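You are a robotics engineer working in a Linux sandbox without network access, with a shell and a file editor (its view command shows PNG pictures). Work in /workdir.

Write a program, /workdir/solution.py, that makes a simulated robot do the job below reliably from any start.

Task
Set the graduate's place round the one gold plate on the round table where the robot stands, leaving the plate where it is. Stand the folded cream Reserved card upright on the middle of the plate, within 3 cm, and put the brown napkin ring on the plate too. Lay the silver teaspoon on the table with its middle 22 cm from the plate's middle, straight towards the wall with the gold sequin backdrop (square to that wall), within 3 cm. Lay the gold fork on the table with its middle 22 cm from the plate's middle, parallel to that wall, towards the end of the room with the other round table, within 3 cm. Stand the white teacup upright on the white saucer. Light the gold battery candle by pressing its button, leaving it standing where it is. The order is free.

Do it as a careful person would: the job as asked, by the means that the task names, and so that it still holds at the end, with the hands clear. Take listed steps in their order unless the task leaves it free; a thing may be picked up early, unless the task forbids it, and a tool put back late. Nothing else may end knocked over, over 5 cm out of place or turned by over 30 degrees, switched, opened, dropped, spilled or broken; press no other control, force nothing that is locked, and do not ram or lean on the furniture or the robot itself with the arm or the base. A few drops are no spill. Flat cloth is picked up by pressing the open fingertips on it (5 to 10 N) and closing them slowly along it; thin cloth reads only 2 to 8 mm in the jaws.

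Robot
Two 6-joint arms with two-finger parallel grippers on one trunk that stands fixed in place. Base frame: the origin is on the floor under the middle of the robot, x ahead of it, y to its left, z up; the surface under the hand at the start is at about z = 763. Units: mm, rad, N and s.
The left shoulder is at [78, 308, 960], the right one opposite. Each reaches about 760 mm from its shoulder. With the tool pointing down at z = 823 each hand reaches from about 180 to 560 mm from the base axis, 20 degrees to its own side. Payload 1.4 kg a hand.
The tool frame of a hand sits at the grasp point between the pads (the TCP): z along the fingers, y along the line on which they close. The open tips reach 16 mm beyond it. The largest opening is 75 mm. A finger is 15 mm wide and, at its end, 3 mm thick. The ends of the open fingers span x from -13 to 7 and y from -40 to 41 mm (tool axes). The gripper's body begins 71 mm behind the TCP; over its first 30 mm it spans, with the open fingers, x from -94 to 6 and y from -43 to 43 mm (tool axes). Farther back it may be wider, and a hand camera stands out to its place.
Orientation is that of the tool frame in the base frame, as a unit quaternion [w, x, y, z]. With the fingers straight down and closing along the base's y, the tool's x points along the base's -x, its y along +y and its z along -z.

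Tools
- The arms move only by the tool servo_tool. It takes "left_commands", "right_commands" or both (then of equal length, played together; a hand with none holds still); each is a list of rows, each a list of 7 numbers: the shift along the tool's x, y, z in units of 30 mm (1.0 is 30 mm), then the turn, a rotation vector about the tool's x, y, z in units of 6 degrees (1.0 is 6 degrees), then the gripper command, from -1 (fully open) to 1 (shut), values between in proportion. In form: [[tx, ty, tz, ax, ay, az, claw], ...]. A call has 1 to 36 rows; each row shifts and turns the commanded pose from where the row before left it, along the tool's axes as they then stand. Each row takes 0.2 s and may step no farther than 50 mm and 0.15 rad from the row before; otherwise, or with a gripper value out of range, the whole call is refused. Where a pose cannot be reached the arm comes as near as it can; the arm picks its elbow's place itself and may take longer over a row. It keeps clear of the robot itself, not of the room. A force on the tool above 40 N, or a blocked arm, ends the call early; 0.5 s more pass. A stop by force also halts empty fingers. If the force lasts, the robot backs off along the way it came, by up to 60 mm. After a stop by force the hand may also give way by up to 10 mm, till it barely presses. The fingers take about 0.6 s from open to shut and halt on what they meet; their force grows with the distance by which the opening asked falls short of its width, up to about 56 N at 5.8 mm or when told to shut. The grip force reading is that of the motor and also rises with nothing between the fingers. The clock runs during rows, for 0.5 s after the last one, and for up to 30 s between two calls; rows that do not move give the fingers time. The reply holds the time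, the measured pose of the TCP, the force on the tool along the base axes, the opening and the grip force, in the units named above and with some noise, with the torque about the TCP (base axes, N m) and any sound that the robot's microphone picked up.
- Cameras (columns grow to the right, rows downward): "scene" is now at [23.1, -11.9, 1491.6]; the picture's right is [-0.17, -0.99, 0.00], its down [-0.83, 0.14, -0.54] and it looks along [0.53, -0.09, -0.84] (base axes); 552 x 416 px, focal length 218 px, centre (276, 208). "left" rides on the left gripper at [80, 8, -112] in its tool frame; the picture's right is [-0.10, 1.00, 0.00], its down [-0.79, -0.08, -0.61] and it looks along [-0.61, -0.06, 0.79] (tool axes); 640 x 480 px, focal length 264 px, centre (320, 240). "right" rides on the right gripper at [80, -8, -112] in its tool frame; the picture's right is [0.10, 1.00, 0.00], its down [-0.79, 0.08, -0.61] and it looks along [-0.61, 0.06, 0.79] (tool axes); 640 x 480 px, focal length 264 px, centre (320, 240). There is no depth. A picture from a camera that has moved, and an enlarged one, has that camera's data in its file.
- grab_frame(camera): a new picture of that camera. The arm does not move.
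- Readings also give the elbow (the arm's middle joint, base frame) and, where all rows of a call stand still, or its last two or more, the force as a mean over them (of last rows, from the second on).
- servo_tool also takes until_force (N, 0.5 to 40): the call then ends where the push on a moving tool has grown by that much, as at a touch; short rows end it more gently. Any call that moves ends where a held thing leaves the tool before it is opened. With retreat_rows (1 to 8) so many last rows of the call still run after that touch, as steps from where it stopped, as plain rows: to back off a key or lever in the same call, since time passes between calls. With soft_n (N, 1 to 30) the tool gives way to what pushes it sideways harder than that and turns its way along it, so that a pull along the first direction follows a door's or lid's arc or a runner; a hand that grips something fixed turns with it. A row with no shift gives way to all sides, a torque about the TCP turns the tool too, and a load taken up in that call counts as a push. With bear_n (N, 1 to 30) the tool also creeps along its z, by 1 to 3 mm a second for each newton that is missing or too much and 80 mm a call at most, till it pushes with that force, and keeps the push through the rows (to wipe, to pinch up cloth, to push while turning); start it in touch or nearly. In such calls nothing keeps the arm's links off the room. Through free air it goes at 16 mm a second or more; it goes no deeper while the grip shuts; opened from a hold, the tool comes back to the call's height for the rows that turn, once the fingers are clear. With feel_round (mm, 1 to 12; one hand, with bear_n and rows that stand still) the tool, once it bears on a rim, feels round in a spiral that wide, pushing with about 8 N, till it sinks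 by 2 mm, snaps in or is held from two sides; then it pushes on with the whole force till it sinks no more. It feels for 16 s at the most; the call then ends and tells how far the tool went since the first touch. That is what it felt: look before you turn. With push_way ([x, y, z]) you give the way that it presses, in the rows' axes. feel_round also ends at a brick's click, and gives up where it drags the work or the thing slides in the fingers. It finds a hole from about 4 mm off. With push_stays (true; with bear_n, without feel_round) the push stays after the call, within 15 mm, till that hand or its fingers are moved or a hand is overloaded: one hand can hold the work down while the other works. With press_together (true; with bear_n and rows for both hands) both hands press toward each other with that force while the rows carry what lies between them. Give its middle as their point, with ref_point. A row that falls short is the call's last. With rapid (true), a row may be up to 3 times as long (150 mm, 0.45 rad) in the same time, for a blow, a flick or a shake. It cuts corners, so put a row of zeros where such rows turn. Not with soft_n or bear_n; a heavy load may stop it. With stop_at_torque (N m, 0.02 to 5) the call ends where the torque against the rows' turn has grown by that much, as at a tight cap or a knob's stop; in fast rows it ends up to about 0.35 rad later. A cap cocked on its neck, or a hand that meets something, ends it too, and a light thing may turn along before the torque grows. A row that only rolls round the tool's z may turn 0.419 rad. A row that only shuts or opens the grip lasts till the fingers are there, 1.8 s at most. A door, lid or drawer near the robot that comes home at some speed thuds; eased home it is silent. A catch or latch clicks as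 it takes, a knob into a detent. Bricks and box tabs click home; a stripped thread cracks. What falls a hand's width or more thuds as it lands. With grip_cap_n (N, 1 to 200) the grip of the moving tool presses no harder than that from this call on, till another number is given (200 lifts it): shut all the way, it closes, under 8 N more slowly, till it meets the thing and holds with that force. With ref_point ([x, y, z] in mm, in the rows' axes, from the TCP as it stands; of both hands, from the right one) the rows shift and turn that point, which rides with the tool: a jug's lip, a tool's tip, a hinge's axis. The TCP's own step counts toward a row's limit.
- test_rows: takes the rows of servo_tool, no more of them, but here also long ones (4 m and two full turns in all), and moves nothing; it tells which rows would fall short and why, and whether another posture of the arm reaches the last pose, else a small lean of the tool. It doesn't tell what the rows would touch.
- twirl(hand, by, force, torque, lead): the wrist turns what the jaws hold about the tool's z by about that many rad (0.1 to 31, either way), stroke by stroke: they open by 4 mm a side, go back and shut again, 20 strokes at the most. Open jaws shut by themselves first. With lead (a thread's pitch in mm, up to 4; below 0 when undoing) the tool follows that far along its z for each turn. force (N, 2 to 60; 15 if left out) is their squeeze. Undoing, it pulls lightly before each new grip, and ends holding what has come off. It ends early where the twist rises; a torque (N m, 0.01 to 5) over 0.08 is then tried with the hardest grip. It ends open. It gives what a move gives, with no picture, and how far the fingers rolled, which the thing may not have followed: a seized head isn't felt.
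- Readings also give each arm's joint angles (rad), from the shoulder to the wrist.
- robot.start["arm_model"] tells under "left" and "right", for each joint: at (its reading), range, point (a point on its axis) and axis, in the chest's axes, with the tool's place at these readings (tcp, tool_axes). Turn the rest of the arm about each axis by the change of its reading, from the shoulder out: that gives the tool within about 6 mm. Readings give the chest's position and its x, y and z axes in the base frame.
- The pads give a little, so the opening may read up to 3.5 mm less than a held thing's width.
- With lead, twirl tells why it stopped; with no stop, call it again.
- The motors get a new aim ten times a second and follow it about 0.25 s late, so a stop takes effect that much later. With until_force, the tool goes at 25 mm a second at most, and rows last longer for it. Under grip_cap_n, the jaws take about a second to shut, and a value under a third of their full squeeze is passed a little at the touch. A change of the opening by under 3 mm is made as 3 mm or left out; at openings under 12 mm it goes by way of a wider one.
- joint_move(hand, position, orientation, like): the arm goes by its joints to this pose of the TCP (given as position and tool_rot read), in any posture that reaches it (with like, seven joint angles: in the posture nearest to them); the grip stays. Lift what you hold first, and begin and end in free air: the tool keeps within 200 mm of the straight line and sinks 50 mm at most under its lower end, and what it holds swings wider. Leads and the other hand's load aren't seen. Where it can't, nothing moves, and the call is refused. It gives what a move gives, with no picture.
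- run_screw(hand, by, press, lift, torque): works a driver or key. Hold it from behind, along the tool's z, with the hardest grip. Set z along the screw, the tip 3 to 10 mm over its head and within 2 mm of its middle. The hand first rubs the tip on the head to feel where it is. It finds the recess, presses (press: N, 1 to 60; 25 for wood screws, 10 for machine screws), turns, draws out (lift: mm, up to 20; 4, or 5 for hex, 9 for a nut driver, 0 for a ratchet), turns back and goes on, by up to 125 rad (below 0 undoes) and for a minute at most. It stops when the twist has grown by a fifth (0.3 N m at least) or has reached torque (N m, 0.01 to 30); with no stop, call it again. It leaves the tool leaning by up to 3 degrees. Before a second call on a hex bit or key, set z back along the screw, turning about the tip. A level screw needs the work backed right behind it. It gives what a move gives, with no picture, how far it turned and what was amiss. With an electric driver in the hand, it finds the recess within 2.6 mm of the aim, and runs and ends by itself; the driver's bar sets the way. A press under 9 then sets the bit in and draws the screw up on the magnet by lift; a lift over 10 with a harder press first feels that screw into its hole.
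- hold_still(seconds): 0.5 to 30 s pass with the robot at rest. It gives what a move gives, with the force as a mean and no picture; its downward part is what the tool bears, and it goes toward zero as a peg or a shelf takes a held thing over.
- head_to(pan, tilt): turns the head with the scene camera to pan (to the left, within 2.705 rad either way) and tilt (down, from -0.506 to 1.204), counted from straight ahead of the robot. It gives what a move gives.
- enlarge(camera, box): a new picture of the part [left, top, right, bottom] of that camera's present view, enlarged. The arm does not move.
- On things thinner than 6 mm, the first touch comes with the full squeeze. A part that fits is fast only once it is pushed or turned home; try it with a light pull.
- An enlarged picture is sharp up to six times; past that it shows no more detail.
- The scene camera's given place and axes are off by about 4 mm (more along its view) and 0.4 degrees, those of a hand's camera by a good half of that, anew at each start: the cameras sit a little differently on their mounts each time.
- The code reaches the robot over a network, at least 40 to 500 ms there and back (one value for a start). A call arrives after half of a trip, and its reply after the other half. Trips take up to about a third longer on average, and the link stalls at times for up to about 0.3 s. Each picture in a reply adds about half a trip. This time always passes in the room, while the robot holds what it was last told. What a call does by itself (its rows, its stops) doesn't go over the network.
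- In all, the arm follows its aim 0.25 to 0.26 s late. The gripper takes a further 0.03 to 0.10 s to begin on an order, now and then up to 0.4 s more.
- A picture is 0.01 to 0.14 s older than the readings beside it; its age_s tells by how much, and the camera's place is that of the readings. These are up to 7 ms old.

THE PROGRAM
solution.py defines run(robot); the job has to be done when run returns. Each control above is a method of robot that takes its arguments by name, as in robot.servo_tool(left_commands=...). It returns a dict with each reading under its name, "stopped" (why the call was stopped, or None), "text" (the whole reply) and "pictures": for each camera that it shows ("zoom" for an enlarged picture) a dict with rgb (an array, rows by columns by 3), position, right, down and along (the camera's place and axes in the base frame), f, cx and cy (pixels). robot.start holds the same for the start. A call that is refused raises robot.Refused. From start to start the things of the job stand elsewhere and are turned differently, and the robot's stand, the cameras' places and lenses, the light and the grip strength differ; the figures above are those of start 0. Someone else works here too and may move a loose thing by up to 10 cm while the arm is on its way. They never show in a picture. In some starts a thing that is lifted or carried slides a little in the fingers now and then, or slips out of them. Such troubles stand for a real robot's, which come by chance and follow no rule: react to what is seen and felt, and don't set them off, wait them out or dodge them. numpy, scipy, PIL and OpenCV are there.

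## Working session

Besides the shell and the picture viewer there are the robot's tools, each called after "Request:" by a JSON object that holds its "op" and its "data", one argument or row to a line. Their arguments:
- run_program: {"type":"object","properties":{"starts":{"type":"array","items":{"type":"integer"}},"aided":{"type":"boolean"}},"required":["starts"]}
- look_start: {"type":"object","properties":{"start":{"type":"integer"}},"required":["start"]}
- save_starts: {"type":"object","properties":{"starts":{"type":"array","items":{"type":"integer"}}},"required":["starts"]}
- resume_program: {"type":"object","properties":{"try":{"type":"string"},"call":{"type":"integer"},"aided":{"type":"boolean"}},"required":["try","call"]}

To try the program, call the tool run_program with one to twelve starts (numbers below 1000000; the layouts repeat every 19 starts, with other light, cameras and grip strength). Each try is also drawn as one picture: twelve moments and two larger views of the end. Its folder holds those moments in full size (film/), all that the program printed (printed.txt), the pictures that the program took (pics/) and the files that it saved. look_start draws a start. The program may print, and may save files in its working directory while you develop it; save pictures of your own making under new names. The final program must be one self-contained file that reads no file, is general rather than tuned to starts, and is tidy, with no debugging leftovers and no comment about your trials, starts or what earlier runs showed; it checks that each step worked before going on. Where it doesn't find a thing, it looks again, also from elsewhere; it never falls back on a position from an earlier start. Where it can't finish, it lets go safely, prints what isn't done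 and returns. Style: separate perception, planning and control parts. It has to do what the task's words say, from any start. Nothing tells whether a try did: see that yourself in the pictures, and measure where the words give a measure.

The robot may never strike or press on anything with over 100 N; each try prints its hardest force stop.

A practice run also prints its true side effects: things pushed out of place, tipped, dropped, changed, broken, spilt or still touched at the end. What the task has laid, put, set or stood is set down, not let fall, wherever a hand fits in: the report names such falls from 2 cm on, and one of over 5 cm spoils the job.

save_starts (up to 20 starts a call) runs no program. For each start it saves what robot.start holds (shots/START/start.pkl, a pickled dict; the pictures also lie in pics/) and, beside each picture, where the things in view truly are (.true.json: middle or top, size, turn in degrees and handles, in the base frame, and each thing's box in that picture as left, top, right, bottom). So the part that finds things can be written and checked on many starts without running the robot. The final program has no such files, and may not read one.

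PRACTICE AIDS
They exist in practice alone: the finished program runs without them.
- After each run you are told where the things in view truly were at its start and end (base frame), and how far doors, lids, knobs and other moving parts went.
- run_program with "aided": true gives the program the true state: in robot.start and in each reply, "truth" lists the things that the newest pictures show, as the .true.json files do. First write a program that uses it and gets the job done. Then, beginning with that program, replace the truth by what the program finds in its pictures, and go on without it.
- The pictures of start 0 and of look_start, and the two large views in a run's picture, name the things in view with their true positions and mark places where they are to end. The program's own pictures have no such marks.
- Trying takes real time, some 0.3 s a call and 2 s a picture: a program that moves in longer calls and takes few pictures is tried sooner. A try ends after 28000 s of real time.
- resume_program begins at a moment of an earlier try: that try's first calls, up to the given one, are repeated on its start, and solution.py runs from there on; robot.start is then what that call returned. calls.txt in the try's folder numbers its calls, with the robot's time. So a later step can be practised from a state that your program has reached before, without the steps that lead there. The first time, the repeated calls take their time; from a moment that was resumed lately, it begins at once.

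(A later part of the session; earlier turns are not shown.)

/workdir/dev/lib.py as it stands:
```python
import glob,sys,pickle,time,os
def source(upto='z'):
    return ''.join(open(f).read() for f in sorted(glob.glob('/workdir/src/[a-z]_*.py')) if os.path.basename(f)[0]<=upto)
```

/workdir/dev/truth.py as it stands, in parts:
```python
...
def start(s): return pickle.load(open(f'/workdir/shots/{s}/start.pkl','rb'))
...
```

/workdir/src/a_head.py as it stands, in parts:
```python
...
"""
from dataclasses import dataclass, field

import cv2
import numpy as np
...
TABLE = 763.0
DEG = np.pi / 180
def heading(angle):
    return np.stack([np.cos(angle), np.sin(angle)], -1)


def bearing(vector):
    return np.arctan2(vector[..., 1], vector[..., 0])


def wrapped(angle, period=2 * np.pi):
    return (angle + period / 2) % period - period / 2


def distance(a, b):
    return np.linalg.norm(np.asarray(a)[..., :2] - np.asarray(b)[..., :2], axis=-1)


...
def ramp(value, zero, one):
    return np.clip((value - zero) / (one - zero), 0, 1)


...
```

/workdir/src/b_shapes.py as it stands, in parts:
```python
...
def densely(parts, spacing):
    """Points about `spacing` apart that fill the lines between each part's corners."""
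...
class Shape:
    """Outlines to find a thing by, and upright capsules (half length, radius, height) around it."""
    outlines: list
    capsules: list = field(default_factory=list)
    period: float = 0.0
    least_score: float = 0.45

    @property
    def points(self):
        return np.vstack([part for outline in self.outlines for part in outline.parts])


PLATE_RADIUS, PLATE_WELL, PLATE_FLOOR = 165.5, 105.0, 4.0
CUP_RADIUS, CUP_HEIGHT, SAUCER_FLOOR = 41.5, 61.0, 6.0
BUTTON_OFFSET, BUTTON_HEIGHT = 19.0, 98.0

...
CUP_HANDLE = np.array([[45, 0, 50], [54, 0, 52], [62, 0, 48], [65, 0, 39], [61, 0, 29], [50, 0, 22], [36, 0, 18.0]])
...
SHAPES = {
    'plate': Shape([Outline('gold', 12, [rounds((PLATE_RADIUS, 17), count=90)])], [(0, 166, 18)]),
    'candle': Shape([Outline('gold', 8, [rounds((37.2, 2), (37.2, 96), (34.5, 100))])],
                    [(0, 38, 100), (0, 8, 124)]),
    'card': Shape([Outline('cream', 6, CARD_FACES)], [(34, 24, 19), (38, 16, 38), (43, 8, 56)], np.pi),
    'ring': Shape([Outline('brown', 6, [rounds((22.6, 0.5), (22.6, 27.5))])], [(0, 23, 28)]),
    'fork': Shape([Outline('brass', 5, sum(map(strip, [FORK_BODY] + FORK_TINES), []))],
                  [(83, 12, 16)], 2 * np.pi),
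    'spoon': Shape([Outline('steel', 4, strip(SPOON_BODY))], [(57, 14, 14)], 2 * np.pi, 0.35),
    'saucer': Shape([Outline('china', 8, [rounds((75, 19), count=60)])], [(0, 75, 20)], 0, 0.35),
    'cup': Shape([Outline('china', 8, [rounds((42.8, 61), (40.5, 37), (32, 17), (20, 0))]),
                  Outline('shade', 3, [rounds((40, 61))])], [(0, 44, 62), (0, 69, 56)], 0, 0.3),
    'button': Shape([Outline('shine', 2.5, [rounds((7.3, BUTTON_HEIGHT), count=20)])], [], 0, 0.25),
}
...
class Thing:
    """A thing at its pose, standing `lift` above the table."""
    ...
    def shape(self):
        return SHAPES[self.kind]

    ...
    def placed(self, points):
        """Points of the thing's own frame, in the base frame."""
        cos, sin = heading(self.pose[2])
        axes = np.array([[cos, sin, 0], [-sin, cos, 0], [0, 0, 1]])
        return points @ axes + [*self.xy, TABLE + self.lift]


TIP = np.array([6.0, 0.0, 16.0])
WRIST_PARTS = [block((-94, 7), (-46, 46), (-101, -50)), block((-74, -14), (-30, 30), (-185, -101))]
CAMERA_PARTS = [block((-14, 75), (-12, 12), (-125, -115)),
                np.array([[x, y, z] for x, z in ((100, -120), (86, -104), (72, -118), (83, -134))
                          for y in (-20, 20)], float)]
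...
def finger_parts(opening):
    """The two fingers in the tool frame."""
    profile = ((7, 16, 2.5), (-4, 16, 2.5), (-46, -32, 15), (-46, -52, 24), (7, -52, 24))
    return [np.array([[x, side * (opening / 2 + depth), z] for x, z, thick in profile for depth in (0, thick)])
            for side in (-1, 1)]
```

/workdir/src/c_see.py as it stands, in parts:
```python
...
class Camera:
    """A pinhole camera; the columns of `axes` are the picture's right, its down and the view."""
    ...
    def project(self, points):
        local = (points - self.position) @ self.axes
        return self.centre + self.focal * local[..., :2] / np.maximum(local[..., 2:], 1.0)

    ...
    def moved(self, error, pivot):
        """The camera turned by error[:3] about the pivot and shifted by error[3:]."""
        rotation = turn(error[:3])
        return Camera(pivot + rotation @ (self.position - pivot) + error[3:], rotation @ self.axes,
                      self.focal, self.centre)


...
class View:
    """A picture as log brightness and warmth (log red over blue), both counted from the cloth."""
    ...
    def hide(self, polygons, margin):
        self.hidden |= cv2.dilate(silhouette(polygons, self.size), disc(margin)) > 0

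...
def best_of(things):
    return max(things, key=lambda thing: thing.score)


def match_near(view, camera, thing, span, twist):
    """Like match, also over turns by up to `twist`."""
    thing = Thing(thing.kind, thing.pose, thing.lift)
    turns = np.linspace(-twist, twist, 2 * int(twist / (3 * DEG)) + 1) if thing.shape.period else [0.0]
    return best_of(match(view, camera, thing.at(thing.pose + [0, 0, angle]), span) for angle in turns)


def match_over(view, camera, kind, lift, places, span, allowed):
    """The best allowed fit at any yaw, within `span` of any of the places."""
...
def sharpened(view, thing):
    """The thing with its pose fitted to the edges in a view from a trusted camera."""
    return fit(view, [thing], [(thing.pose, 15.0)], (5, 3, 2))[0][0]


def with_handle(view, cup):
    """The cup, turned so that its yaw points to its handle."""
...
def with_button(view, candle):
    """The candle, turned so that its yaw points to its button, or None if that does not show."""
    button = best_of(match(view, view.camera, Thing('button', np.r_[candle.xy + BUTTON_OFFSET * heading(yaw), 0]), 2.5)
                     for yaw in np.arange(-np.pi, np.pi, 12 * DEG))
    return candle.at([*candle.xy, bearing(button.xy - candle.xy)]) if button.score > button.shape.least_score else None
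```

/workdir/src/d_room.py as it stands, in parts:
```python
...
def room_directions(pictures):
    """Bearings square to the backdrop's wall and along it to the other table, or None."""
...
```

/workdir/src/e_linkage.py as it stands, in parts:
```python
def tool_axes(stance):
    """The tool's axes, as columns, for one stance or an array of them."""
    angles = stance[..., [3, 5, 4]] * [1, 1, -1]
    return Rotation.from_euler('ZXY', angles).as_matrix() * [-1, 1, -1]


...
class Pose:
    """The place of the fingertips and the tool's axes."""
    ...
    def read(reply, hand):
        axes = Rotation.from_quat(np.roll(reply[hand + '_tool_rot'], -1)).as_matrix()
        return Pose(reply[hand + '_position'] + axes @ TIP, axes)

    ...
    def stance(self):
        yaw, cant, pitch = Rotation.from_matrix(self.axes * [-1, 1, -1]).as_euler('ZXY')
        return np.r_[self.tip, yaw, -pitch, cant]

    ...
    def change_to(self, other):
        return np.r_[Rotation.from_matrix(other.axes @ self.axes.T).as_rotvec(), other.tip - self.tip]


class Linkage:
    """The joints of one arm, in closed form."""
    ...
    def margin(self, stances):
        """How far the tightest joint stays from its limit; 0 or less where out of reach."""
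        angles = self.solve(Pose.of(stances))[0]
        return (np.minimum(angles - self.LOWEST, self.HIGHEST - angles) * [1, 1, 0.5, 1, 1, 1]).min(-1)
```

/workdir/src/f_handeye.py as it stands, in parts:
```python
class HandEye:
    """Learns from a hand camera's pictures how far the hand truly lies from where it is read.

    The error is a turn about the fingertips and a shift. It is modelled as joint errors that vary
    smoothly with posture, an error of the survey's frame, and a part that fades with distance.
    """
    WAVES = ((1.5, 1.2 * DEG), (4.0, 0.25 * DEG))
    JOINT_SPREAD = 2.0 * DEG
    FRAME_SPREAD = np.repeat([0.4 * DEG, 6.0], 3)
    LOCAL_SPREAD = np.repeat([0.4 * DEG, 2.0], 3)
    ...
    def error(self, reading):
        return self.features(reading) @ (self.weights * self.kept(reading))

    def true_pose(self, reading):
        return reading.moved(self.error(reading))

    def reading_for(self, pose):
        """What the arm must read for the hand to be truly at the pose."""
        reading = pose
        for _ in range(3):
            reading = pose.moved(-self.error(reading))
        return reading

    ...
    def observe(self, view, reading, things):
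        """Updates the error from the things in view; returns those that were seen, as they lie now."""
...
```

```bash
cd /workdir && python3 - <<'EOF'
p='/workdir/src/b_shapes.py';s=open(p).read()
s=s.replace('''    """Outlines to find a thing by, and upright capsules (half length, radius, height) around it."""''',
'''    """Outlines to find a thing by, and upright walls that enclose it.

    A wall (half length, radius, half thickness, height) runs at its radius round a stretch of the thing's x axis.
    """''')
s=s.replace("capsules: list","walls: list")
s=s.replace("[(0, 166, 18)])","[(0, 142, 25, 18), (0, 112, 12, 11)])")
s=s.replace("[(0, 38, 100), (0, 8, 124)]","[(0, 0, 38, 100), (0, 0, 8, 124)]")
s=s.replace("[(34, 24, 19), (38, 16, 38), (43, 8, 56)]","[(34, 0, 24, 19), (38, 0, 16, 38), (43, 0, 8, 56)]")
s=s.replace("[(0, 23, 28)]","[(0, 0, 23, 28)]").replace("[(83, 12, 16)]","[(83, 0, 12, 16)]").replace("[(57, 14, 14)]","[(57, 0, 14, 14)]")
s=s.replace("[(0, 75, 20)]","[(0, 0, 75, 20)]").replace("[(0, 44, 62), (0, 69, 56)]","[(0, 0, 44, 62), (0, 0, 69, 56)]")
open(p,'w').write(s)
p='/workdir/src/a_head.py';s=open(p).read()
s=s.replace("from dataclasses import dataclass, field\n","from dataclasses import dataclass, field\nfrom functools import cache\n")
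open(p,'w').write(s)
EOF
cat > src/g_plan.py <<'EOF'
# ======================================================================== planning

@dataclass
class Grip:
    """How a kind of thing is held: where in its frame, from which opening, how hard and how wide it reads."""
    point: tuple
    opening: float
    force: float
    widths: tuple


GRIPS = {
    'card': Grip((0, 0, 40), 44, 8, (1.5, 30)),
    'ring': Grip((0, 0, 9), 72, 15, (32, 52)),
    'fork': Grip((-10, 0, 1.5), 36, 40, (2.5, 20)),
    'spoon': Grip((-2, 0, 1.5), 36, 40, (1.5, 16)),
    'cup': Grip((0, CUP_RADIUS, CUP_HEIGHT - 20), 36, 30, (1.5, 20)),
}
CUTLERY_DISTANCE, RING_DISTANCE = 220.0, 70.0
TRAVEL_HEIGHT = TABLE + 175
UP = np.array([0, 0, 1.0, 0, 0, 0])


@dataclass
class Goal:
    """Where a thing may go, what it then stands on, and how far off it may lie."""
    places: np.ndarray
    support: str
    lift: float
    tolerance: float


def goal_of(kind, things, to_wall, along_wall):
    plate = things['plate'].xy
    if kind == 'card':
        return Goal(plate[None], 'plate', PLATE_FLOOR, 16)
    if kind == 'ring':
        return Goal(plate + RING_DISTANCE * heading(np.arange(0, 2 * np.pi, 20 * DEG)), 'plate', PLATE_FLOOR, 18)
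    if kind == 'cup':
        return Goal(things['saucer'].xy[None], 'saucer', SAUCER_FLOOR, 12)
    return Goal(plate[None] + CUTLERY_DISTANCE * heading(to_wall if kind == 'spoon' else along_wall), 'table', 0, 16)


def stances_at(poses, hold, lift):
    """The hand's stances for a hold (a stance in the thing's own frame) with the thing at the poses."""
    yaw = poses[..., 2]
    xy = poses[..., :2] + hold[0] * heading(yaw) + hold[1] * heading(yaw + np.pi / 2)
    return np.stack(np.broadcast_arrays(xy[..., 0], xy[..., 1], TABLE + lift + hold[2], wrapped(yaw + hold[3]),
                                        hold[4], hold[5]), -1)


def holds_for(kind):
    """All the ways to hold this kind of thing."""
    x, y, z = GRIPS[kind].point
    holds = []
    for lean in np.arange(0, 61, 5) * DEG:
        ahead = 10 * np.sin(lean) - 7 * np.cos(lean)
        for yaw in np.arange(0, 2 * np.pi, 10 * DEG if kind in ('ring', 'cup') else np.pi):
            for side in (-1, 1) if y else (0,):
                pinch = [x, 0] + side * y * heading(yaw + np.pi / 2)
                if kind != 'cup' or abs(bearing(pinch)) > 65 * DEG:
                    holds.append([*(pinch + ahead * heading(yaw)), z, yaw, lean, side * 4 * DEG])
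    return np.array(holds)


@cache
def hand_points(opening):
    return densely(finger_parts(opening), 9), densely(WRIST_PARTS + CAMERA_PARTS, 22)


@cache
def thing_points(kind):
    return densely(SHAPES[kind].outlines[0].parts + ([CUP_HANDLE] if kind == 'cup' else []), 12)


def clearance(points, obstacles):
    """The least distance from each set of points (..., n, 3) to the things."""
    least = np.full(points.shape[:-2], np.inf)
    for thing in obstacles:
        offset = points[..., :2] - thing.xy
        along, across = abs(offset @ heading(thing.pose[2])), offset @ heading(thing.pose[2] + np.pi / 2)
        for half_length, radius, half_thickness, height in thing.shape.walls:
            beside = abs(np.hypot(np.maximum(along - half_length, 0), across) - radius) - half_thickness
            above = points[..., 2] - (TABLE + thing.lift + height)
            least = np.minimum(least, np.maximum(beside, above).min(-1))
    return least


def hand_clearance(stances, opening, obstacles):
    """The hand's least distance to the things; behind the fingers, also to the table and the robot's trunk."""
    fingers, body = map(Pose.of(stances).placed, hand_points(opening))
    from_trunk = np.maximum(body[..., 0] - 155, body[..., 2] - 895).min(-1)
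    return np.min([clearance(fingers, obstacles) + 4, clearance(body, obstacles), from_trunk,
                   body[..., 2].min(-1) - TABLE], axis=0)


def load_clearance(kind, hold, stances, obstacles):
    return clearance(Pose.of(stances).placed(load_points(kind, hold)), obstacles)


def load_points(kind, hold):
    """A held thing's points in the tool frame."""
    return (thing_points(kind) - hold[:3]) @ tool_axes(hold) + TIP


def reach_cost(margin):
    return np.where(margin > 0.04, 3 * ramp(margin, 0.25, 0) ** 2, np.inf)


def room_cost(room):
    return np.where(room > 2, 4 * ramp(room, 28, 0) ** 2, np.inf)


def within_reach(linkage, stance):
    """The stance, leaning further or drawn in if the arm cannot take it as it is."""
    leans = np.arange(stance[4], max(stance[4], 50 * DEG) + 1e-6, 2 * DEG)
    options = np.tile(stance, (len(leans) + 30, 1))
    options[:, 4] = np.r_[leans, np.full(30, leans[-1])]
    options[len(leans):, :2] -= np.arange(4, 124, 4)[:, None] * heading(bearing(stance[:2] - linkage.foot[:2]))
    return options[np.minimum(linkage.margin(options), 0.12).argmax()]


def overhead_route(linkage, start, end):
    """Stances for an empty hand: up, round the arm's foot above everything, and down."""
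    ends = np.array([start, end])
    ends[:, 2] = np.maximum(ends[:, 2], TRAVEL_HEIGHT)
    offsets = ends[:, :2] - linkage.foot[:2]
    ends[:, 0], ends[:, 1] = np.linalg.norm(offsets, axis=1), bearing(offsets)
    across = np.linspace(*ends, 2 + int(distance(start, end) / 60))
    across[:, :2] = linkage.foot[:2] + across[:, :1] * heading(across[:, 1])
    return [within_reach(linkage, stance) for stance in across] + [end]


def carry_route(linkage, kind, hold, start, end, obstacles):
    """The cost and stances of the best low route for a held thing, between points above the two stances."""
    sideways = heading(bearing(end[:2] - start[:2]) + np.pi / 2)
    best = np.inf, None
    for lift in (36, 46, 80, 145):
        for share, detour in [(0.5, 0)] + [(share, sign * detour) for detour in (30, 60, 100, 150)
                                           for sign in (-1, 1) for share in (0.3, 0.7)]:
            cost = lift / 40 + abs(detour) / 250
            if cost >= best[0]:
                continue
            route = np.array([start, start + share * (end - start), end])
            route[1, :2] += detour * sideways
            route[:, 2] = TABLE + lift + hold[2]
            samples = np.vstack([np.linspace(a, b, 2 + int(distance(a, b) / 25)) for a, b in zip(route, route[1:])])
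            cost += reach_cost(linkage.margin(samples).min())
            if cost < best[0]:
                room = min(load_clearance(kind, hold, samples, obstacles).min(),
                           hand_clearance(samples, GRIPS[kind].widths[1], obstacles).min())
                best = min(best, (cost + room_cost(room), route), key=lambda option: option[0])
    return best


@dataclass
class Plan:
    """How one arm takes a thing to the pose it is to have."""
    cost: float
    hold: np.ndarray
    pose: np.ndarray


def plan_move(linkage, thing, goal, obstacles, reserved=()):
    """The best way for this arm to move the thing to its goal, or None; `reserved` is room for the thing to spare."""
    kind, opening = thing.kind, GRIPS[thing.kind].opening
    holds = holds_for(kind)
    picks = np.array([stances_at(thing.pose, hold, thing.lift) for hold in holds])
    costs = reach_cost(linkage.margin(picks)) + abs(holds[:, 4] - 15 * DEG)
    usable = np.isfinite(costs)
    if not usable.any():
        return None
    costs[usable] += room_cost(hand_clearance(picks[usable], opening, obstacles))
    around = [other for other in obstacles if other.kind != goal.support] + list(reserved)
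    poses = np.array([[*place, yaw] for place in goal.places for yaw in np.arange(0, 2 * np.pi, 10 * DEG)])
    pose_costs = room_cost(clearance(np.array([Thing(kind, pose, goal.lift).placed(thing_points(kind))
                                               for pose in poses]), around if goal.support != 'table' else obstacles))
    plans = []
    for index in np.argsort(costs):
        if costs[index] >= min([plan.cost for plan in plans], default=np.inf):
            break
        places = stances_at(poses, holds[index], goal.lift)
        totals = pose_costs + reach_cost(linkage.margin(places)) + 0.3 * abs(places[:, 3] - picks[index, 3])
        few = np.argsort(totals)[:24]
        totals = totals[few] + room_cost(hand_clearance(places[few], opening, obstacles))
        plans.append(Plan(costs[index] + totals.min(), holds[index], poses[few[totals.argmin()]]))
    for plan in sorted(plans, key=lambda plan: plan.cost)[:4]:
        ends = stances_at(thing.pose, plan.hold, thing.lift), stances_at(plan.pose, plan.hold, goal.lift)
        if np.isfinite(plan.cost) and carry_route(linkage, kind, plan.hold, *ends, obstacles)[1] is not None:
            return plan
    return None


def button_stance(linkage, candle):
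    """The fingertips on the candle's button, coming from the side away from the flame."""
    xy = candle.xy + (BUTTON_OFFSET + 1) * heading(candle.pose[2])
    options = np.array([[*xy, TABLE + BUTTON_HEIGHT, yaw, lean, 0] for yaw in np.arange(-90, 91, 5) * DEG
                        for lean in np.arange(15, 51, 5) * DEG])
    from_flame = clearance(Pose.of(options).placed(hand_points(0)[0]), [Thing('flame', candle.pose)])
    costs = reach_cost(linkage.margin(options + 30 * UP)) + room_cost(2 * from_flame) + abs(options[:, 4] - 40 * DEG)
    return costs.min(), options[costs.argmin()]


EOF
python3 - <<'EOF'
p='/workdir/src/b_shapes.py';s=open(p).read()
s=s.replace("    'button': Shape","    'flame': Shape([], [(0, 0, 5, 124)]),\n    'button': Shape")
open(p,'w').write(s)
EOF
cd dev && cat > t_plan.py <<'EOF'
from lib import *
exec(source('g'))
from truth import poses
np.set_printoptions(precision=0,suppress=True,linewidth=220)
K={'L':Linkage(1),'R':Linkage(-1)}
for s in map(int,sys.argv[1:]):
    P=poses(s)
    if 'saucer' not in P:P['saucer']=np.array([660,-500,0.])
    P['candle'][2]=np.pi
    T={k:Thing(k,v) for k,v in P.items()};print('==',s)
    for kind in('ring','card','fork','spoon','cup'):
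        t0=time.time();g=goal_of(kind,T,-45*DEG,45*DEG);obs=[t for k,t in T.items() if k!=kind]
        res=[Thing('card',np.r_[T['plate'].xy,-45*DEG],4)] if kind=='ring' else []
        pl={h:plan_move(k,T[kind],g,obs,res) for h,k in K.items()};pl={h:p for h,p in pl.items() if p}
        if not pl:print('  ',kind,'NONE');continue
        h=min(pl,key=lambda h:pl[h].cost);p=pl[h];k=K[h]
        a,b=stances_at(T[kind].pose,p.hold,0),stances_at(p.pose,p.hold,g.lift)
        c,r=carry_route(k,kind,p.hold,a,b,obs)
        f=lambda x:x*[1,1,1,57.3,57.3,57.3]
        print(f'   {kind} {h} cost {p.cost:.1f}',f(a)[[0,1,3,4]],f(b)[[0,1,3]],'margin %.2f %.2f'%(k.margin(a),k.margin(b)),'room %.0f %.0f'%(hand_clearance(a,GRIPS[kind].opening,obs),hand_clearance(b,GRIPS[kind].opening,obs)),'route %.1f lift %.0f'%(c,r[0,2]-p.hold[2]-TABLE),r[1,:2],'%.1fs'%(time.time()-t0))
        T[kind]=Thing(kind,p.pose,g.lift)
    print('   button',[(round(c,1),f(x)[3:5]) for c,x in(button_stance(k,T['candle']) for k in K.values())])
EOF
python3 t_plan.py 0 1 3 13
```

```text
== 0
   ring L cost 4.1 [760. 262.   7.  55.] [ 381. -150.   10.] margin 0.23 0.42 room 10 10 route 1.8 lift 46 [536. 240.] 0.2s
   card L cost 0.5 [584. 103.   0.  25.] [ 430. -104.  -50.] margin 0.32 0.40 room 60 26 route 1.2 lift 46 [507.  -1.] 0.1s
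   fork L cost 0.4 [466. 232.   0.  25.] [577.  57. -40.] margin 0.54 0.29 room 61 26 route 0.9 lift 36 [522. 145.] 0.0s
   spoon R cost 0.2 [ 391. -424.    0.   15.] [ 582. -266.   40.] margin 0.51 0.30 room 46 26 route 0.9 lift 36 [ 486. -345.] 0.0s
   cup R cost 0.3 [ 495. -619.  -14.   30.] [ 639. -425.  -10.] margin 0.54 0.28 room 94 29 route 1.3 lift 46 [ 567. -522.] 0.3s
   button [(np.float64(inf), array([-90.,  15.])), (np.float64(0.5), array([30., 50.]))]
== 1
   ring L cost 1.9 [635. 156.  13.  45.] [ 417. -131.   20.] margin 0.53 0.20 room 31 13 route 2.3 lift 36 [617.  34.] 0.3s
   card L cost 0.5 [486.  45.   0.  25.] [ 360. -175.  -50.] margin 0.57 0.32 room 56 26 route 2.2 lift 46 [423. -65.] 0.2s
   fork L cost 0.3 [483. 252.   0.  20.] [506. -13. -40.] margin 0.63 0.33 room 63 26 route 0.9 lift 36 [495. 120.] 0.0s
   spoon R cost 0.2 [ 340. -417.    0.   15.] [ 512. -337.   40.] margin 0.39 0.60 room 44 26 route 0.9 lift 36 [ 426. -377.] 0.0s
   cup R cost 0.1 [ 475. -596.   18.   20.] [ 573. -430.   20.] margin 0.31 0.26 room 72 29 route 1.5 lift 46 [ 524. -513.] 0.1s
   button [(np.float64(inf), array([-90.,  15.])), (np.float64(0.5), array([-30.,  50.]))]
== 3
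   ring L cost 2.1 [642. 156. -26.  30.] [ 414. -132.   10.] margin 0.25 0.22 room 27 11 route 1.9 lift 36 [597.  51.] 0.2s
   card R cost 0.4 [457.  53.   0.  20.] [ 359. -175.  -50.] margin 0.31 0.48 room 52 27 route 2.0 lift 46 [251. -47.] 0.2s
   fork L cost 0.3 [519. 222.   0.  20.] [506. -13. -40.] margin 0.65 0.33 room 63 26 route 0.9 lift 36 [513. 105.] 0.0s
   spoon R cost 3.2 [ 299. -460.    0.   10.] [ 510. -336.   30.] margin 0.41 0.55 room 28 6 route 1.1 lift 36 [ 405. -398.] 0.0s
   cup R cost 0.0 [ 450. -646.   -9.   15.] [ 557. -459.  -10.] margin 0.34 0.30 room 101 29 route 1.2 lift 46 [ 503. -552.] 0.1s
   button [(np.float64(inf), array([-90.,  15.])), (np.float64(0.5), array([-30.,  50.]))]
== 13
   ring L cost 3.2 [674.  82. -22.  45.] [ 452. -167.    0.] margin 0.34 0.24 room 31 6 route 2.9 lift 36 [495. 107.] 0.2s
   card R cost 0.6 [563.   0.   0.  30.] [ 395. -211.  -50.] margin 0.24 0.49 room 64 26 route 2.9 lift 46 [ 479. -106.] 0.2s
   fork L cost 0.5 [466. 235.   0.  30.] [544. -48. -50.] margin 0.48 0.27 room 58 29 route 0.9 lift 36 [505.  94.] 0.0s
   spoon R cost 0.2 [ 376. -453.    0.   15.] [ 547. -372.   40.] margin 0.51 0.45 room 44 26 route 0.9 lift 36 [ 461. -412.] 0.0s
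   cup R cost 0.5 [ 531. -626.  -11.   45.] [ 683. -508.  -10.] margin 0.58 0.25 room 68 29 route 1.3 lift 46 [ 607. -567.] 0.2s
   button [(np.float64(inf), array([-90.,  15.])), (np.float64(0.5), array([-30.,  50.]))]
```

```bash
cd /workdir && python3 - <<'EOF'
p='/workdir/src/g_plan.py';s=open(p).read()
s=s.replace('''    """How a kind of thing is held: where in its frame, from which opening, how hard and how wide it reads."""
    point: tuple
    opening: float
''','''    """How a kind of thing is held: where in its frame, the openings before and after, how hard and how wide."""
    point: tuple
    opening: float
    release: float
''')
s=s.replace("(0, 0, 40), 44, 8,","(0, 0, 40), 44, 34, 8,").replace("(0, 0, 9), 72, 15,","(0, 0, 9), 72, 57, 15,")
s=s.replace("(-10, 0, 1.5), 36, 40,","(-10, 0, 1.5), 36, 26, 40,").replace("(-2, 0, 1.5), 36, 40,","(-2, 0, 1.5), 36, 24, 40,").replace("CUP_HEIGHT - 20), 36, 30,","CUP_HEIGHT - 20), 36, 28, 30,")
s=s.replace("kind, opening = thing.kind, GRIPS[thing.kind].opening","kind, grip = thing.kind, GRIPS[thing.kind]")
s=s.replace("hand_clearance(picks[usable], opening,","hand_clearance(picks[usable], grip.opening,").replace("hand_clearance(places[few], opening,","hand_clearance(places[few], grip.release,")
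open(p,'w').write(s)
EOF
cat > src/fa_tmp.txt <<'EOF'
EOF
rm src/fa_tmp.txt
cat >> src/f_handeye.py <<'EOF'
class Survey:
    """What the head camera knows of the things on the table."""
    KINDS = ('plate', 'candle', 'saucer', 'card', 'ring', 'fork', 'cup', 'spoon')
    HEAD_POSES = ((-0.25, 0.95), (0.3, 0.85), (-0.75, 0.85))
    HALVES = (((200, -250), (900, -250), (900, 480), (330, 480)), ((200, 0), (900, 0), (850, -800), (300, -800)))
    PLACES = np.array([[x, y] for x in range(260, 900, 130) for y in range(-760, 500, 130)], float)

    def __init__(self, robot):
        self.robot = robot
        self.things = {}
        self.head = self.camera = self.size = None

    def aim(self, pan, tilt):
        """Turns the head and returns its picture."""
        self.robot.head_to(pan=pan, tilt=tilt)
        self.robot.hold_still(seconds=0.5)
        picture = self.robot.grab_frame(camera='scene')['pictures']['scene']
        self.head, self.camera, self.size = (pan, tilt), Camera.of(picture), np.array(picture['rgb'].shape[1::-1])
        return picture

    def zoom(self, points):
        """An enlarged picture that covers the points."""
        pixels = self.camera.project(points)
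        half = self.size * np.clip((np.ptp(pixels, axis=0) / self.size).max(), 1 / 6, 1) / 2
        centre = np.clip((pixels.min(0) + pixels.max(0)) / 2, half, self.size - half)
        box = np.round(np.r_[centre - half, centre + half]).astype(int).tolist()
        return self.robot.enlarge(camera='scene', box=box)['pictures']['zoom']

    def close_up(self, thing):
        """A View of the thing and of enough cloth around it to judge colours by."""
        on_plate = self.support_at(thing.kind, thing.xy) == 'plate'
        subject = self.things['plate'] if on_plate else thing
        return View(self.zoom(subject.placed(np.vstack([subject.shape.points * [1.25, 1.25, 1], np.zeros(3)]))))

    def room(self):
        """The directions to the backdrop's wall and along it, or None."""
        pictures = []
        for pans in ((0.0, 1.25, -1.25), (2.5, -2.5), (0.6, -0.6)):
            pictures += [self.aim(pan, 0.0) for pan in pans]
            directions = room_directions(pictures)
            if directions:
                return directions
        return None

    def support_at(self, kind, xy):
        for support, radius in (('plate', PLATE_RADIUS), ('saucer', 60)):
            if kind in GRIPS and support in self.things and distance(xy, self.things[support].xy) < radius:
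                return support
        return 'table'

    def confirmed(self, candidate):
        """The candidate as a close-up shows it, or None if that does not bear it out."""
        kind = candidate.kind
        candidate.lift = FLOORS[self.support_at(kind, candidate.xy)]
        view = self.close_up(candidate)
        thing = match_near(view, view.camera, candidate, 16, 9 * DEG)
        if thing.score < thing.shape.least_score:
            return None
        thing = sharpened(view, thing)
        if kind == 'cup':
            return with_handle(view, thing)
        return with_button(view, thing) if kind == 'candle' else thing

    def find(self, kind, overviews):
        """The thing, looked for where it is expected and then all over the table, or None."""
        known, refuted = self.things.get(kind), []
        if known:
            near = best_of(match_near(view, view.camera, known, 40, 21 * DEG) for view in overviews)
            if known.score and near.score > 0.5 * known.shape.least_score and distance(near.xy, known.xy) < 5:
                return known
            thing = self.confirmed(near)
            if thing:
                return thing

        def allowed(thing):
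            return (thing.xy[0] > 200 and distance(abs(thing.xy), (60, 300)) < 820
                    and all(distance(thing.xy, other.xy) > 25 for other in refuted))

        for _ in range(3):
            candidate = best_of(match_over(view, view.camera, kind, 0, self.PLACES, 70, allowed) for view in overviews)
            if candidate.score < 0.4 * candidate.shape.least_score:
                return None
            thing = self.confirmed(candidate)
            if thing:
                return thing
            refuted.append(candidate)
        return None

    def update(self):
        """Finds all the things anew, from further head poses if need be, and forgets those it cannot find."""
        missing = list(self.KINDS)
        for head in self.HEAD_POSES:
            if self.head != head:
                self.aim(*head)
            overviews = [View(self.zoom(np.c_[corners, np.full(4, TABLE)])) for corners in self.HALVES]
            for kind in self.KINDS:
                thing = self.find(kind, overviews) if kind in missing else None
                if thing:
                    self.things[kind] = thing
                    missing.remove(kind)
                if kind not in missing and kind not in FLOORS:
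                    for view in overviews:
                        view.hide([view.camera.project(self.things[kind].placed(part))
                                   for part in SHAPES[kind].outlines[0].parts], 1)
            if not missing:
                break
        for kind in missing:
            self.things.pop(kind, None)


EOF
python3 - <<'EOF'
p='/workdir/src/b_shapes.py';s=open(p).read()
s=s.replace('''PLATE_RADIUS, PLATE_WELL, PLATE_FLOOR = 165.5, 105.0, 4.0
CUP_RADIUS, CUP_HEIGHT, SAUCER_FLOOR = 41.5, 61.0, 6.0
''','''FLOORS = {'table': 0.0, 'plate': 4.0, 'saucer': 6.0}
PLATE_RADIUS, CUP_RADIUS, CUP_HEIGHT = 165.5, 41.0, 61.0
''')
open(p,'w').write(s)
p='/workdir/src/g_plan.py';s=open(p).read()
s=s.replace('''    support: str
    lift: float
    tolerance: float
''','''    support: str
    tolerance: float

    @property
    def lift(self):
        return FLOORS[self.support]
''')
s=s.replace("'plate', PLATE_FLOOR,","'plate',").replace("'saucer', SAUCER_FLOOR,","'saucer',").replace("'table', 0, 16","'table', 16")
open(p,'w').write(s)
EOF
cat > src/h_control.py <<'EOF'
# ======================================================================== control

class Setback(Exception):
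    """A step did not go as planned; the table has to be looked over again."""


class Arm:
    """One arm, moved by stances. Its soft joints trail the command, and that lag is made up for."""

    def __init__(self, robot, hand):
        self.robot, self.hand = robot, hand
        self.linkage = Linkage(1 if hand == 'left' else -1)
        self.eye = HandEye(self.linkage)
        self.parking = np.array([150, 550 * self.linkage.side, 985, 68 * DEG * self.linkage.side, 15 * DEG, 0])
        self.claw = -1.0
        self.note(robot.start)
        self.command = self.reading
        self.eye.view(robot.start['pictures'][hand], self.reading, self.opening)

    def note(self, reply):
        self.reading, self.opening = Pose.read(reply, self.hand), reply[self.hand + '_grip_width']

    @property
    def stance(self):
        return self.eye.true_pose(self.reading).stance

    @property
    def lag(self):
        return self.reading.change_to(self.command)

    def send(self, rows, **options):
        """Plays the rows; returns why they were stopped, if they were."""
        for first in range(0, len(rows), 36):
            reply = self.robot.servo_tool(**{self.hand + '_commands': rows[first:first + 36]}, **options)
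            self.note(reply)
            if reply['stopped']:
                self.command = self.reading
                return reply['stopped']
        return None

    def drive(self, commands, step):
        """Moves the command through the poses, by at most `step` mm a row."""
        rows = []
        for command in commands:
            start, change = self.command, self.command.change_to(command)
            count = int(max(np.linalg.norm(change[3:]) / step, np.linalg.norm(change[:3]) / (step / 300))) + 1
            for index in range(1, count + 1):
                last, self.command = self.command, start.moved(change * index / count)
                shift = self.command.placed(np.zeros((1, 3)))[0] - last.placed(np.zeros((1, 3)))[0]
                rows.append([*(shift @ last.axes / 30), *(change[:3] @ last.axes / count / (6 * DEG)), self.claw])
        stopped = self.send(np.array(rows).tolist())
        if stopped:
            raise Setback(f'the {self.hand} arm was stopped: {stopped}')

    def follow(self, stances, step=35):
        self.drive([self.eye.reading_for(Pose.of(stance)) for stance in stances], step)

    def nudge(self, stance, step=12):
        """Moves to a nearby stance, allowing for the present lag."""
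        self.drive([self.eye.reading_for(Pose.of(stance)).moved(self.lag)], step)

    def settle(self, stance, tolerance=3.0):
        for _ in range(3):
            if np.linalg.norm(self.stance[:3] - stance[:3]) < tolerance:
                break
            self.nudge(stance)

    def travel(self, stance):
        self.follow(overhead_route(self.linkage, self.stance, stance))

    def park(self):
        if distance(self.stance, self.parking) > 50:
            self.travel(self.parking)

    def lower(self, stance, beyond=0.0, give=5.0):
        """Lowers the hand in short steps to `beyond` under the stance; True if it met something first.

        A touch shows as a lag that has grown by `give`; the command is then eased back to a light touch.
        """
        bottom, free_lags = stance[2] - beyond, []
        for _ in range(14):
            height = self.stance[2]
            if height < bottom + 1:
                break
            target = max(min(height - 4, stance[2] + 14), bottom)
            self.nudge(stance + (target - stance[2]) * UP, step=8)
            if self.stance[2] < height - 0.6 * (height - target) or not free_lags:
                free_lags.append(self.lag[5])
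            elif free_lags[-1] - self.lag[5] > give:
                self.drive([self.command.moved(np.r_[np.zeros(5), free_lags[-1] - self.lag[5] - 1])], 8)
                return True
        return False

    def rise(self, height, step=15):
        self.follow([self.stance + height * UP], step)

    def set_opening(self, opening, rows=1):
        claws = np.linspace(1 - self.opening / 37.5, 1 - opening / 37.5, rows + 1)[1:]
        self.claw = claws[-1]
        self.send([[0] * 6 + [float(np.clip(claw, -1, 1))] for claw in [*claws, claws[-1]]])

    def shut(self, force):
        self.claw = 1.0
        self.send([[0] * 6 + [1.0]] * 5, grip_cap_n=force)

    def look(self, things, held_points=None):
        """Corrects the hand's error by its camera; returns the things that it sees."""
        self.note(self.robot.hold_still(seconds=0.5))
        picture = self.robot.grab_frame(camera=self.hand)['pictures'][self.hand]
        return self.eye.observe(self.eye.view(picture, self.reading, self.opening, held_points), self.reading, things)


EOF
cat > src/i_job.py <<'EOF'
# ======================================================================== the job

class PlaceSetting:
    """The job: each thing is moved until a survey shows it at its goal, and then the candle is lit."""
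    ORDER = ('ring', 'card', 'fork', 'spoon', 'cup')
    TRIES = 5

    def __init__(self, robot):
        self.arms = [Arm(robot, hand) for hand in ('right', 'left')]
        self.survey = Survey(robot)
        self.things = self.survey.things
        self.directions = None
        self.tries = dict.fromkeys(self.ORDER, 0)
        self.calibrated = set()

    def others(self, kind):
        return [thing for thing in self.things.values() if thing.kind != kind]

    def goal(self, kind):
        needed = {kind, 'saucer' if kind == 'cup' else 'plate'}
        if not needed <= set(self.things) or (kind in ('fork', 'spoon') and not self.directions):
            return None
        return goal_of(kind, self.things, self.directions)

    def in_place(self, kind):
        goal = self.goal(kind)
        return goal is not None and distance(goal.places, self.things[kind].xy).min() < goal.tolerance

    def next_move(self):
        """The arm, kind and plan for the first misplaced thing that can be moved now, or None."""
        for kind in self.ORDER:
            if self.goal(kind) is None or self.in_place(kind) or self.tries[kind] >= self.TRIES:
                continue
            reserved = []
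            if kind == 'ring' and not self.in_place('card'):
                plate = self.things['plate'].xy
                reserved = [Thing('card', np.r_[plate, bearing(plate - self.arms[1].linkage.foot[:2])], FLOORS['plate'])]
            plans = [(arm, kind, plan_move(arm.linkage, self.things[kind], self.goal(kind), self.others(kind), reserved))
                     for arm in self.arms]
            plans = [option for option in plans if option[2]]
            if plans:
                return min(plans, key=lambda option: option[2].cost)
        return None

    def calibrate(self, arm):
        """Lets the arm learn its error from two looks at the plate, once."""
        if arm.hand in self.calibrated:
            return
        arm.set_opening(75)
        plate = self.things['plate'].xy
        yaw = bearing(plate - arm.linkage.foot[:2])
        for back, height, lean in ((90, 200, 8), (20, 150, 25)):
            arm.travel(within_reach(arm.linkage, np.r_[plate - back * heading(yaw), TABLE + height, yaw, lean * DEG, 0]))
            if 'plate' not in arm.look(self.things.values()):
                raise Setback(f'the {arm.hand} hand does not see the plate')
        self.calibrated.add(arm.hand)

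    def sight(self, arm, kind):
        """Looks at the thing with the hand's camera; returns how far that moves it relative to the hand."""
        before = self.things[kind].xy - arm.stance[:2]
        seen = arm.look(self.things.values())
        if kind not in seen:
            self.things[kind].score = 0
            raise Setback(f'the {kind} is not where it was')
        self.things[kind] = seen[kind]
        return distance(before, seen[kind].xy - arm.stance[:2])

    def home_in(self, arm, kind, stance_for):
        """Brings the hand just over its stance on the thing, looking on the way down; returns that stance."""
        arm.travel(within_reach(arm.linkage, stance_for(self.things[kind]) + 80 * UP))
        self.sight(arm, kind)
        for _ in range(3):
            arm.nudge(stance_for(self.things[kind]) + 34 * UP)
            if self.sight(arm, kind) < 6:
                break
        return stance_for(self.things[kind])

    def check_grip(self, arm, kind):
        narrowest, widest = GRIPS[kind].widths
        if not narrowest < arm.opening < widest:
            raise Setback(f'the {kind} is not in the grip')

    def pick(self, arm, kind, hold):
        arm.set_opening(GRIPS[kind].opening)
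        stance = self.home_in(arm, kind, lambda thing: stances_at(thing.pose, hold, thing.lift))
        flat = kind in ('fork', 'spoon')
        if arm.lower(stance, beyond=10 if flat else 0) and arm.stance[2] > stance[2] + 8:
            raise Setback(f'the fingers met something above the {kind}')
        self.things[kind].score = 0
        arm.shut(GRIPS[kind].force)
        self.check_grip(arm, kind)

    def carry(self, arm, kind, hold, stance):
        """Takes the held thing to just above the stance."""
        route = carry_route(arm.linkage, kind, hold, arm.stance, stance, self.others(kind))[1]
        if route is None:
            raise Setback(f'there is no way for the {kind}')
        arm.follow(route[:1], step=10)
        arm.settle(route[0], tolerance=6)
        self.check_grip(arm, kind)
        arm.follow(route[1:], step=20)
        self.check_grip(arm, kind)

    def move(self, arm, kind, plan):
        self.calibrate(arm)
        self.pick(arm, kind, plan.hold)
        stance = stances_at(plan.pose, plan.hold, self.goal(kind).lift)
        self.carry(arm, kind, plan.hold, stance)
        arm.look(self.others(kind), load_points(kind, plan.hold))
        arm.settle(stance + 32 * UP, tolerance=6)
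        arm.lower(stance, beyond=4)
        self.things[kind] = Thing(kind, plan.pose, self.goal(kind).lift)
        arm.set_opening(GRIPS[kind].release, rows=4)

    def press_button(self):
        options = [(*button_stance(arm.linkage, self.things['candle']), arm) for arm in self.arms]
        cost, stance, arm = min(options, key=lambda option: option[0])
        if not np.isfinite(cost):
            raise Setback('the candle is out of reach')
        self.calibrate(arm)
        offset = stance - np.r_[self.things['candle'].xy, 0, 0, 0, 0]
        arm.set_opening(0)
        stance = self.home_in(arm, 'candle', lambda candle: offset + np.r_[candle.xy, 0, 0, 0, 0])
        arm.lower(stance, beyond=10, give=12)

    def withdraw(self):
        for arm in self.arms:
            if distance(arm.stance, arm.parking) > 50:
                if arm.stance[2] < TRAVEL_HEIGHT - 30:
                    arm.rise(50)
                arm.park()

    def run(self):
        self.withdraw()
        self.directions = self.survey.room()
        self.survey.update()
        while move := self.next_move():
            arm, kind, plan = move
            self.tries[kind] += 1
            try:
                self.move(arm, kind, plan)
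            except Setback as setback:
                print(setback)
                arm.set_opening(GRIPS[kind].release, rows=4)
            self.withdraw()
            self.survey.update()
        self.survey.close_up(self.things['candle'])
        self.press_button()
        self.withdraw()
        self.survey.close_up(self.things['candle'])
        print([kind for kind in self.ORDER if not self.in_place(kind)])


def run(robot):
    PlaceSetting(robot).run()
EOF
python3 - <<'EOF'
p='/workdir/src/g_plan.py';s=open(p).read()
s=s.replace('''def goal_of(kind, things, to_wall, along_wall):
    plate = things['plate'].xy
''','''def goal_of(kind, things, directions):
    if kind == 'cup':
        return Goal(things['saucer'].xy[None], 'saucer', 12)
    plate = things['plate'].xy
''')
s=s.replace('''    if kind == 'cup':
        return Goal(things['saucer'].xy[None], 'saucer', 12)
    return Goal(plate[None]''','''    to_wall, along_wall = directions
    return Goal(plate[None]''')
open(p,'w').write(s)
EOF
cat > dev/wrap.py <<'EOF'


# ---------------- dev logging wrapper
import pickle as _pk, traceback as _tb, time as _time
np.set_printoptions(precision=1, suppress=True, linewidth=220)
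_log = open('log.txt', 'w'); _recs = []; _S = np.array([1, 1, 1, 1 / DEG, 1 / DEG, 1 / DEG]); _E = _S[::-1]
def _say(*a): print(*a, file=_log, flush=True)
class _Robot:
    def __init__(s, r): s.r = r; s.start = r.start; s.n = 0; s.last = r.start
    def __getattr__(s, name):
        def f(**k):
            out = getattr(s.r, name)(**k); s.n += 1; s.last = out
            if out.get('stopped'): _say('   STOP', s.n, out['stopped'])
            for line in out['text'].split('\n'):
                if 'sound' in line.lower() or 'heard' in line.lower(): _say('   SOUND', s.n, line)
            return out
        return f
def _hook(cls, name, after):
    orig = getattr(cls, name)
    def f(self, *a, **k):
        r = orig(self, *a, **k); after(self, r, *a, **k); return r
    setattr(cls, name, f)
def _drive(s, r, c, step): _say(f'    {s.robot.n} {s.hand[0]} at', s.stance * _S, 'lag', s.lag[3:], 'w %.1f' % s.opening, 'F', np.array(s.robot.last[s.hand + '_force']))
_hook(Arm, 'drive', _drive)
_hook(Arm, 'shut', lambda s, r, f: _say(f'    {s.robot.n} shut w {s.opening}', s.robot.last[s.hand + '_grasp_force'], s.stance * _S))
_hook(Arm, 'set_opening', lambda s, r, *a, **k: _say(f'    {s.robot.n} open w {s.opening}'))
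_hook(Arm, 'lower', lambda s, r, st, *a, **k: _say(f'   lower -> {r}', (s.stance - st)[:3]))
_look = Arm.look
def _lookf(s, things, held_points=None, *a, **k):
    things = list(things); e0 = s.eye.error(s.reading); seen = _look(s, things, held_points, *a, **k); e1 = s.eye.error(s.reading)
    old = {t.kind: t for t in things}
    _say(f'   look {s.robot.n} innov', (e1 - e0) * _E, ' '.join(f'{k}:{t.score:.2f}{t.xy - old[k].xy}' for k, t in seen.items()))
    _recs.append(dict(n=s.robot.n, hand=s.hand, tip=s.reading.tip, axes=s.reading.axes, e0=e0, e1=e1, opening=s.opening, held=held_points, mount=np.median(s.eye.mounts, 0) if s.eye.mounts else np.zeros(3),
                      things=[(t.kind, t.pose, t.lift) for t in things], seen=[(t.kind, t.pose, t.lift) for t in seen.values()]))
    return seen
Arm.look = _lookf
_hook(Survey, 'confirmed', lambda s, r, c: _say(f'   confirm {s.robot.n} {c.kind} {c.score:.2f}', c.xy, '->', r and (round(r.score, 2), r.pose * _S[1:4])))
_hook(Survey, 'update', lambda s, r, *a, **k: _say(f'SURVEY {s.robot.n}', ' '.join(f'{k}{t.pose * _S[1:4]}' for k, t in s.things.items())))
_hook(PlaceSetting, 'next_move', lambda s, r: r and _say('MOVE', r[0].hand, r[1], 'cost %.1f' % r[2].cost, r[2].hold * _S, r[2].pose * _S[1:4]))
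_init = Setback.__init__
def _sb(s, *a): _say('SETBACK', *a); _init(s, *a)
Setback.__init__ = _sb
_run = run
def run(robot):
    t = _time.time()
    try: _run(_Robot(robot))
    except Exception: _say(_tb.format_exc()); print('CRASH', _tb.format_exc()[-600:])
    finally: _pk.dump(_recs, open('looks.pkl', 'wb')); _say('real %.0f s' % (_time.time() - t))
EOF
cat > dev/build.py <<'EOF'
import sys
from lib import source
s=source()
if 'final' not in sys.argv: s+=open('/workdir/dev/wrap.py').read()
compile(s,'solution.py','exec');open('/workdir/solution.py','w').write(s);print(len(s.split('\n')),'lines')
EOF
cd dev && python3 build.py && python3 -m pyflakes ../solution.py 2>&1 | head
```

```text
1375 lines
python3.13: No module named pyflakes
```

Request:
{"op": "run_program", "data": {
  "starts": [1]
}}

```text
start 1: the program ran to its end; ended at 437 s after 363 calls; force stops 0; side effects: none; picture: runs/009_start1/film.png
truly, at the start (base frame, mm): table card middle [488.0, 45.0, 791.0], turned 0.0 degrees; charger top [361.0, -177.0, 767.0], turned -135.0 degrees; teaspoon middle [346.0, -417.0, 770.0], turned 0.0 degrees; front round table top [955.0, -177.0, 763.0], turned -135.0 degrees; fork middle [496.0, 252.0, 771.0], turned 0.0 degrees; napkin ring middle [633.0, 156.0, 777.0], turned -17.0 degrees; teacup middle [497.0, -646.0, 794.0], turned -62.0 degrees; charger plate middle [361.0, -177.0, 772.0], turned -135.0 degrees; battery candle middle [580.0, -170.0, 825.0], turned -90.0 degrees; saucer middle [590.0, -468.0, 773.0], turned -35.0 degrees
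truly, at the end (base frame, mm): table card middle [367.0, -177.0, 810.0], turned 1.0 degrees; charger top [361.0, -177.0, 767.0], turned -135.0 degrees; teaspoon middle [517.0, -330.0, 770.0], turned 19.0 degrees; front round table top [955.0, -177.0, 763.0], turned -135.0 degrees; fork middle [512.0, -20.0, 771.0], turned -30.0 degrees; napkin ring middle [419.0, -216.0, 781.0], turned 13.0 degrees; teacup middle [599.0, -476.0, 800.0], turned -58.0 degrees; saucer top [590.0, -468.0, 769.0], turned -35.0 degrees; gold candle button middle [561.0, -170.0, 858.0], slid to -0.0 (shut 0.0, open 2.0)
truly, parts that move: gold candle button slides from 0 (shut) to 2 (open) mm: -0 at the start, -0 to 1.8 on the way, -0 at the end
the fingers met something above the card
['ring']
```

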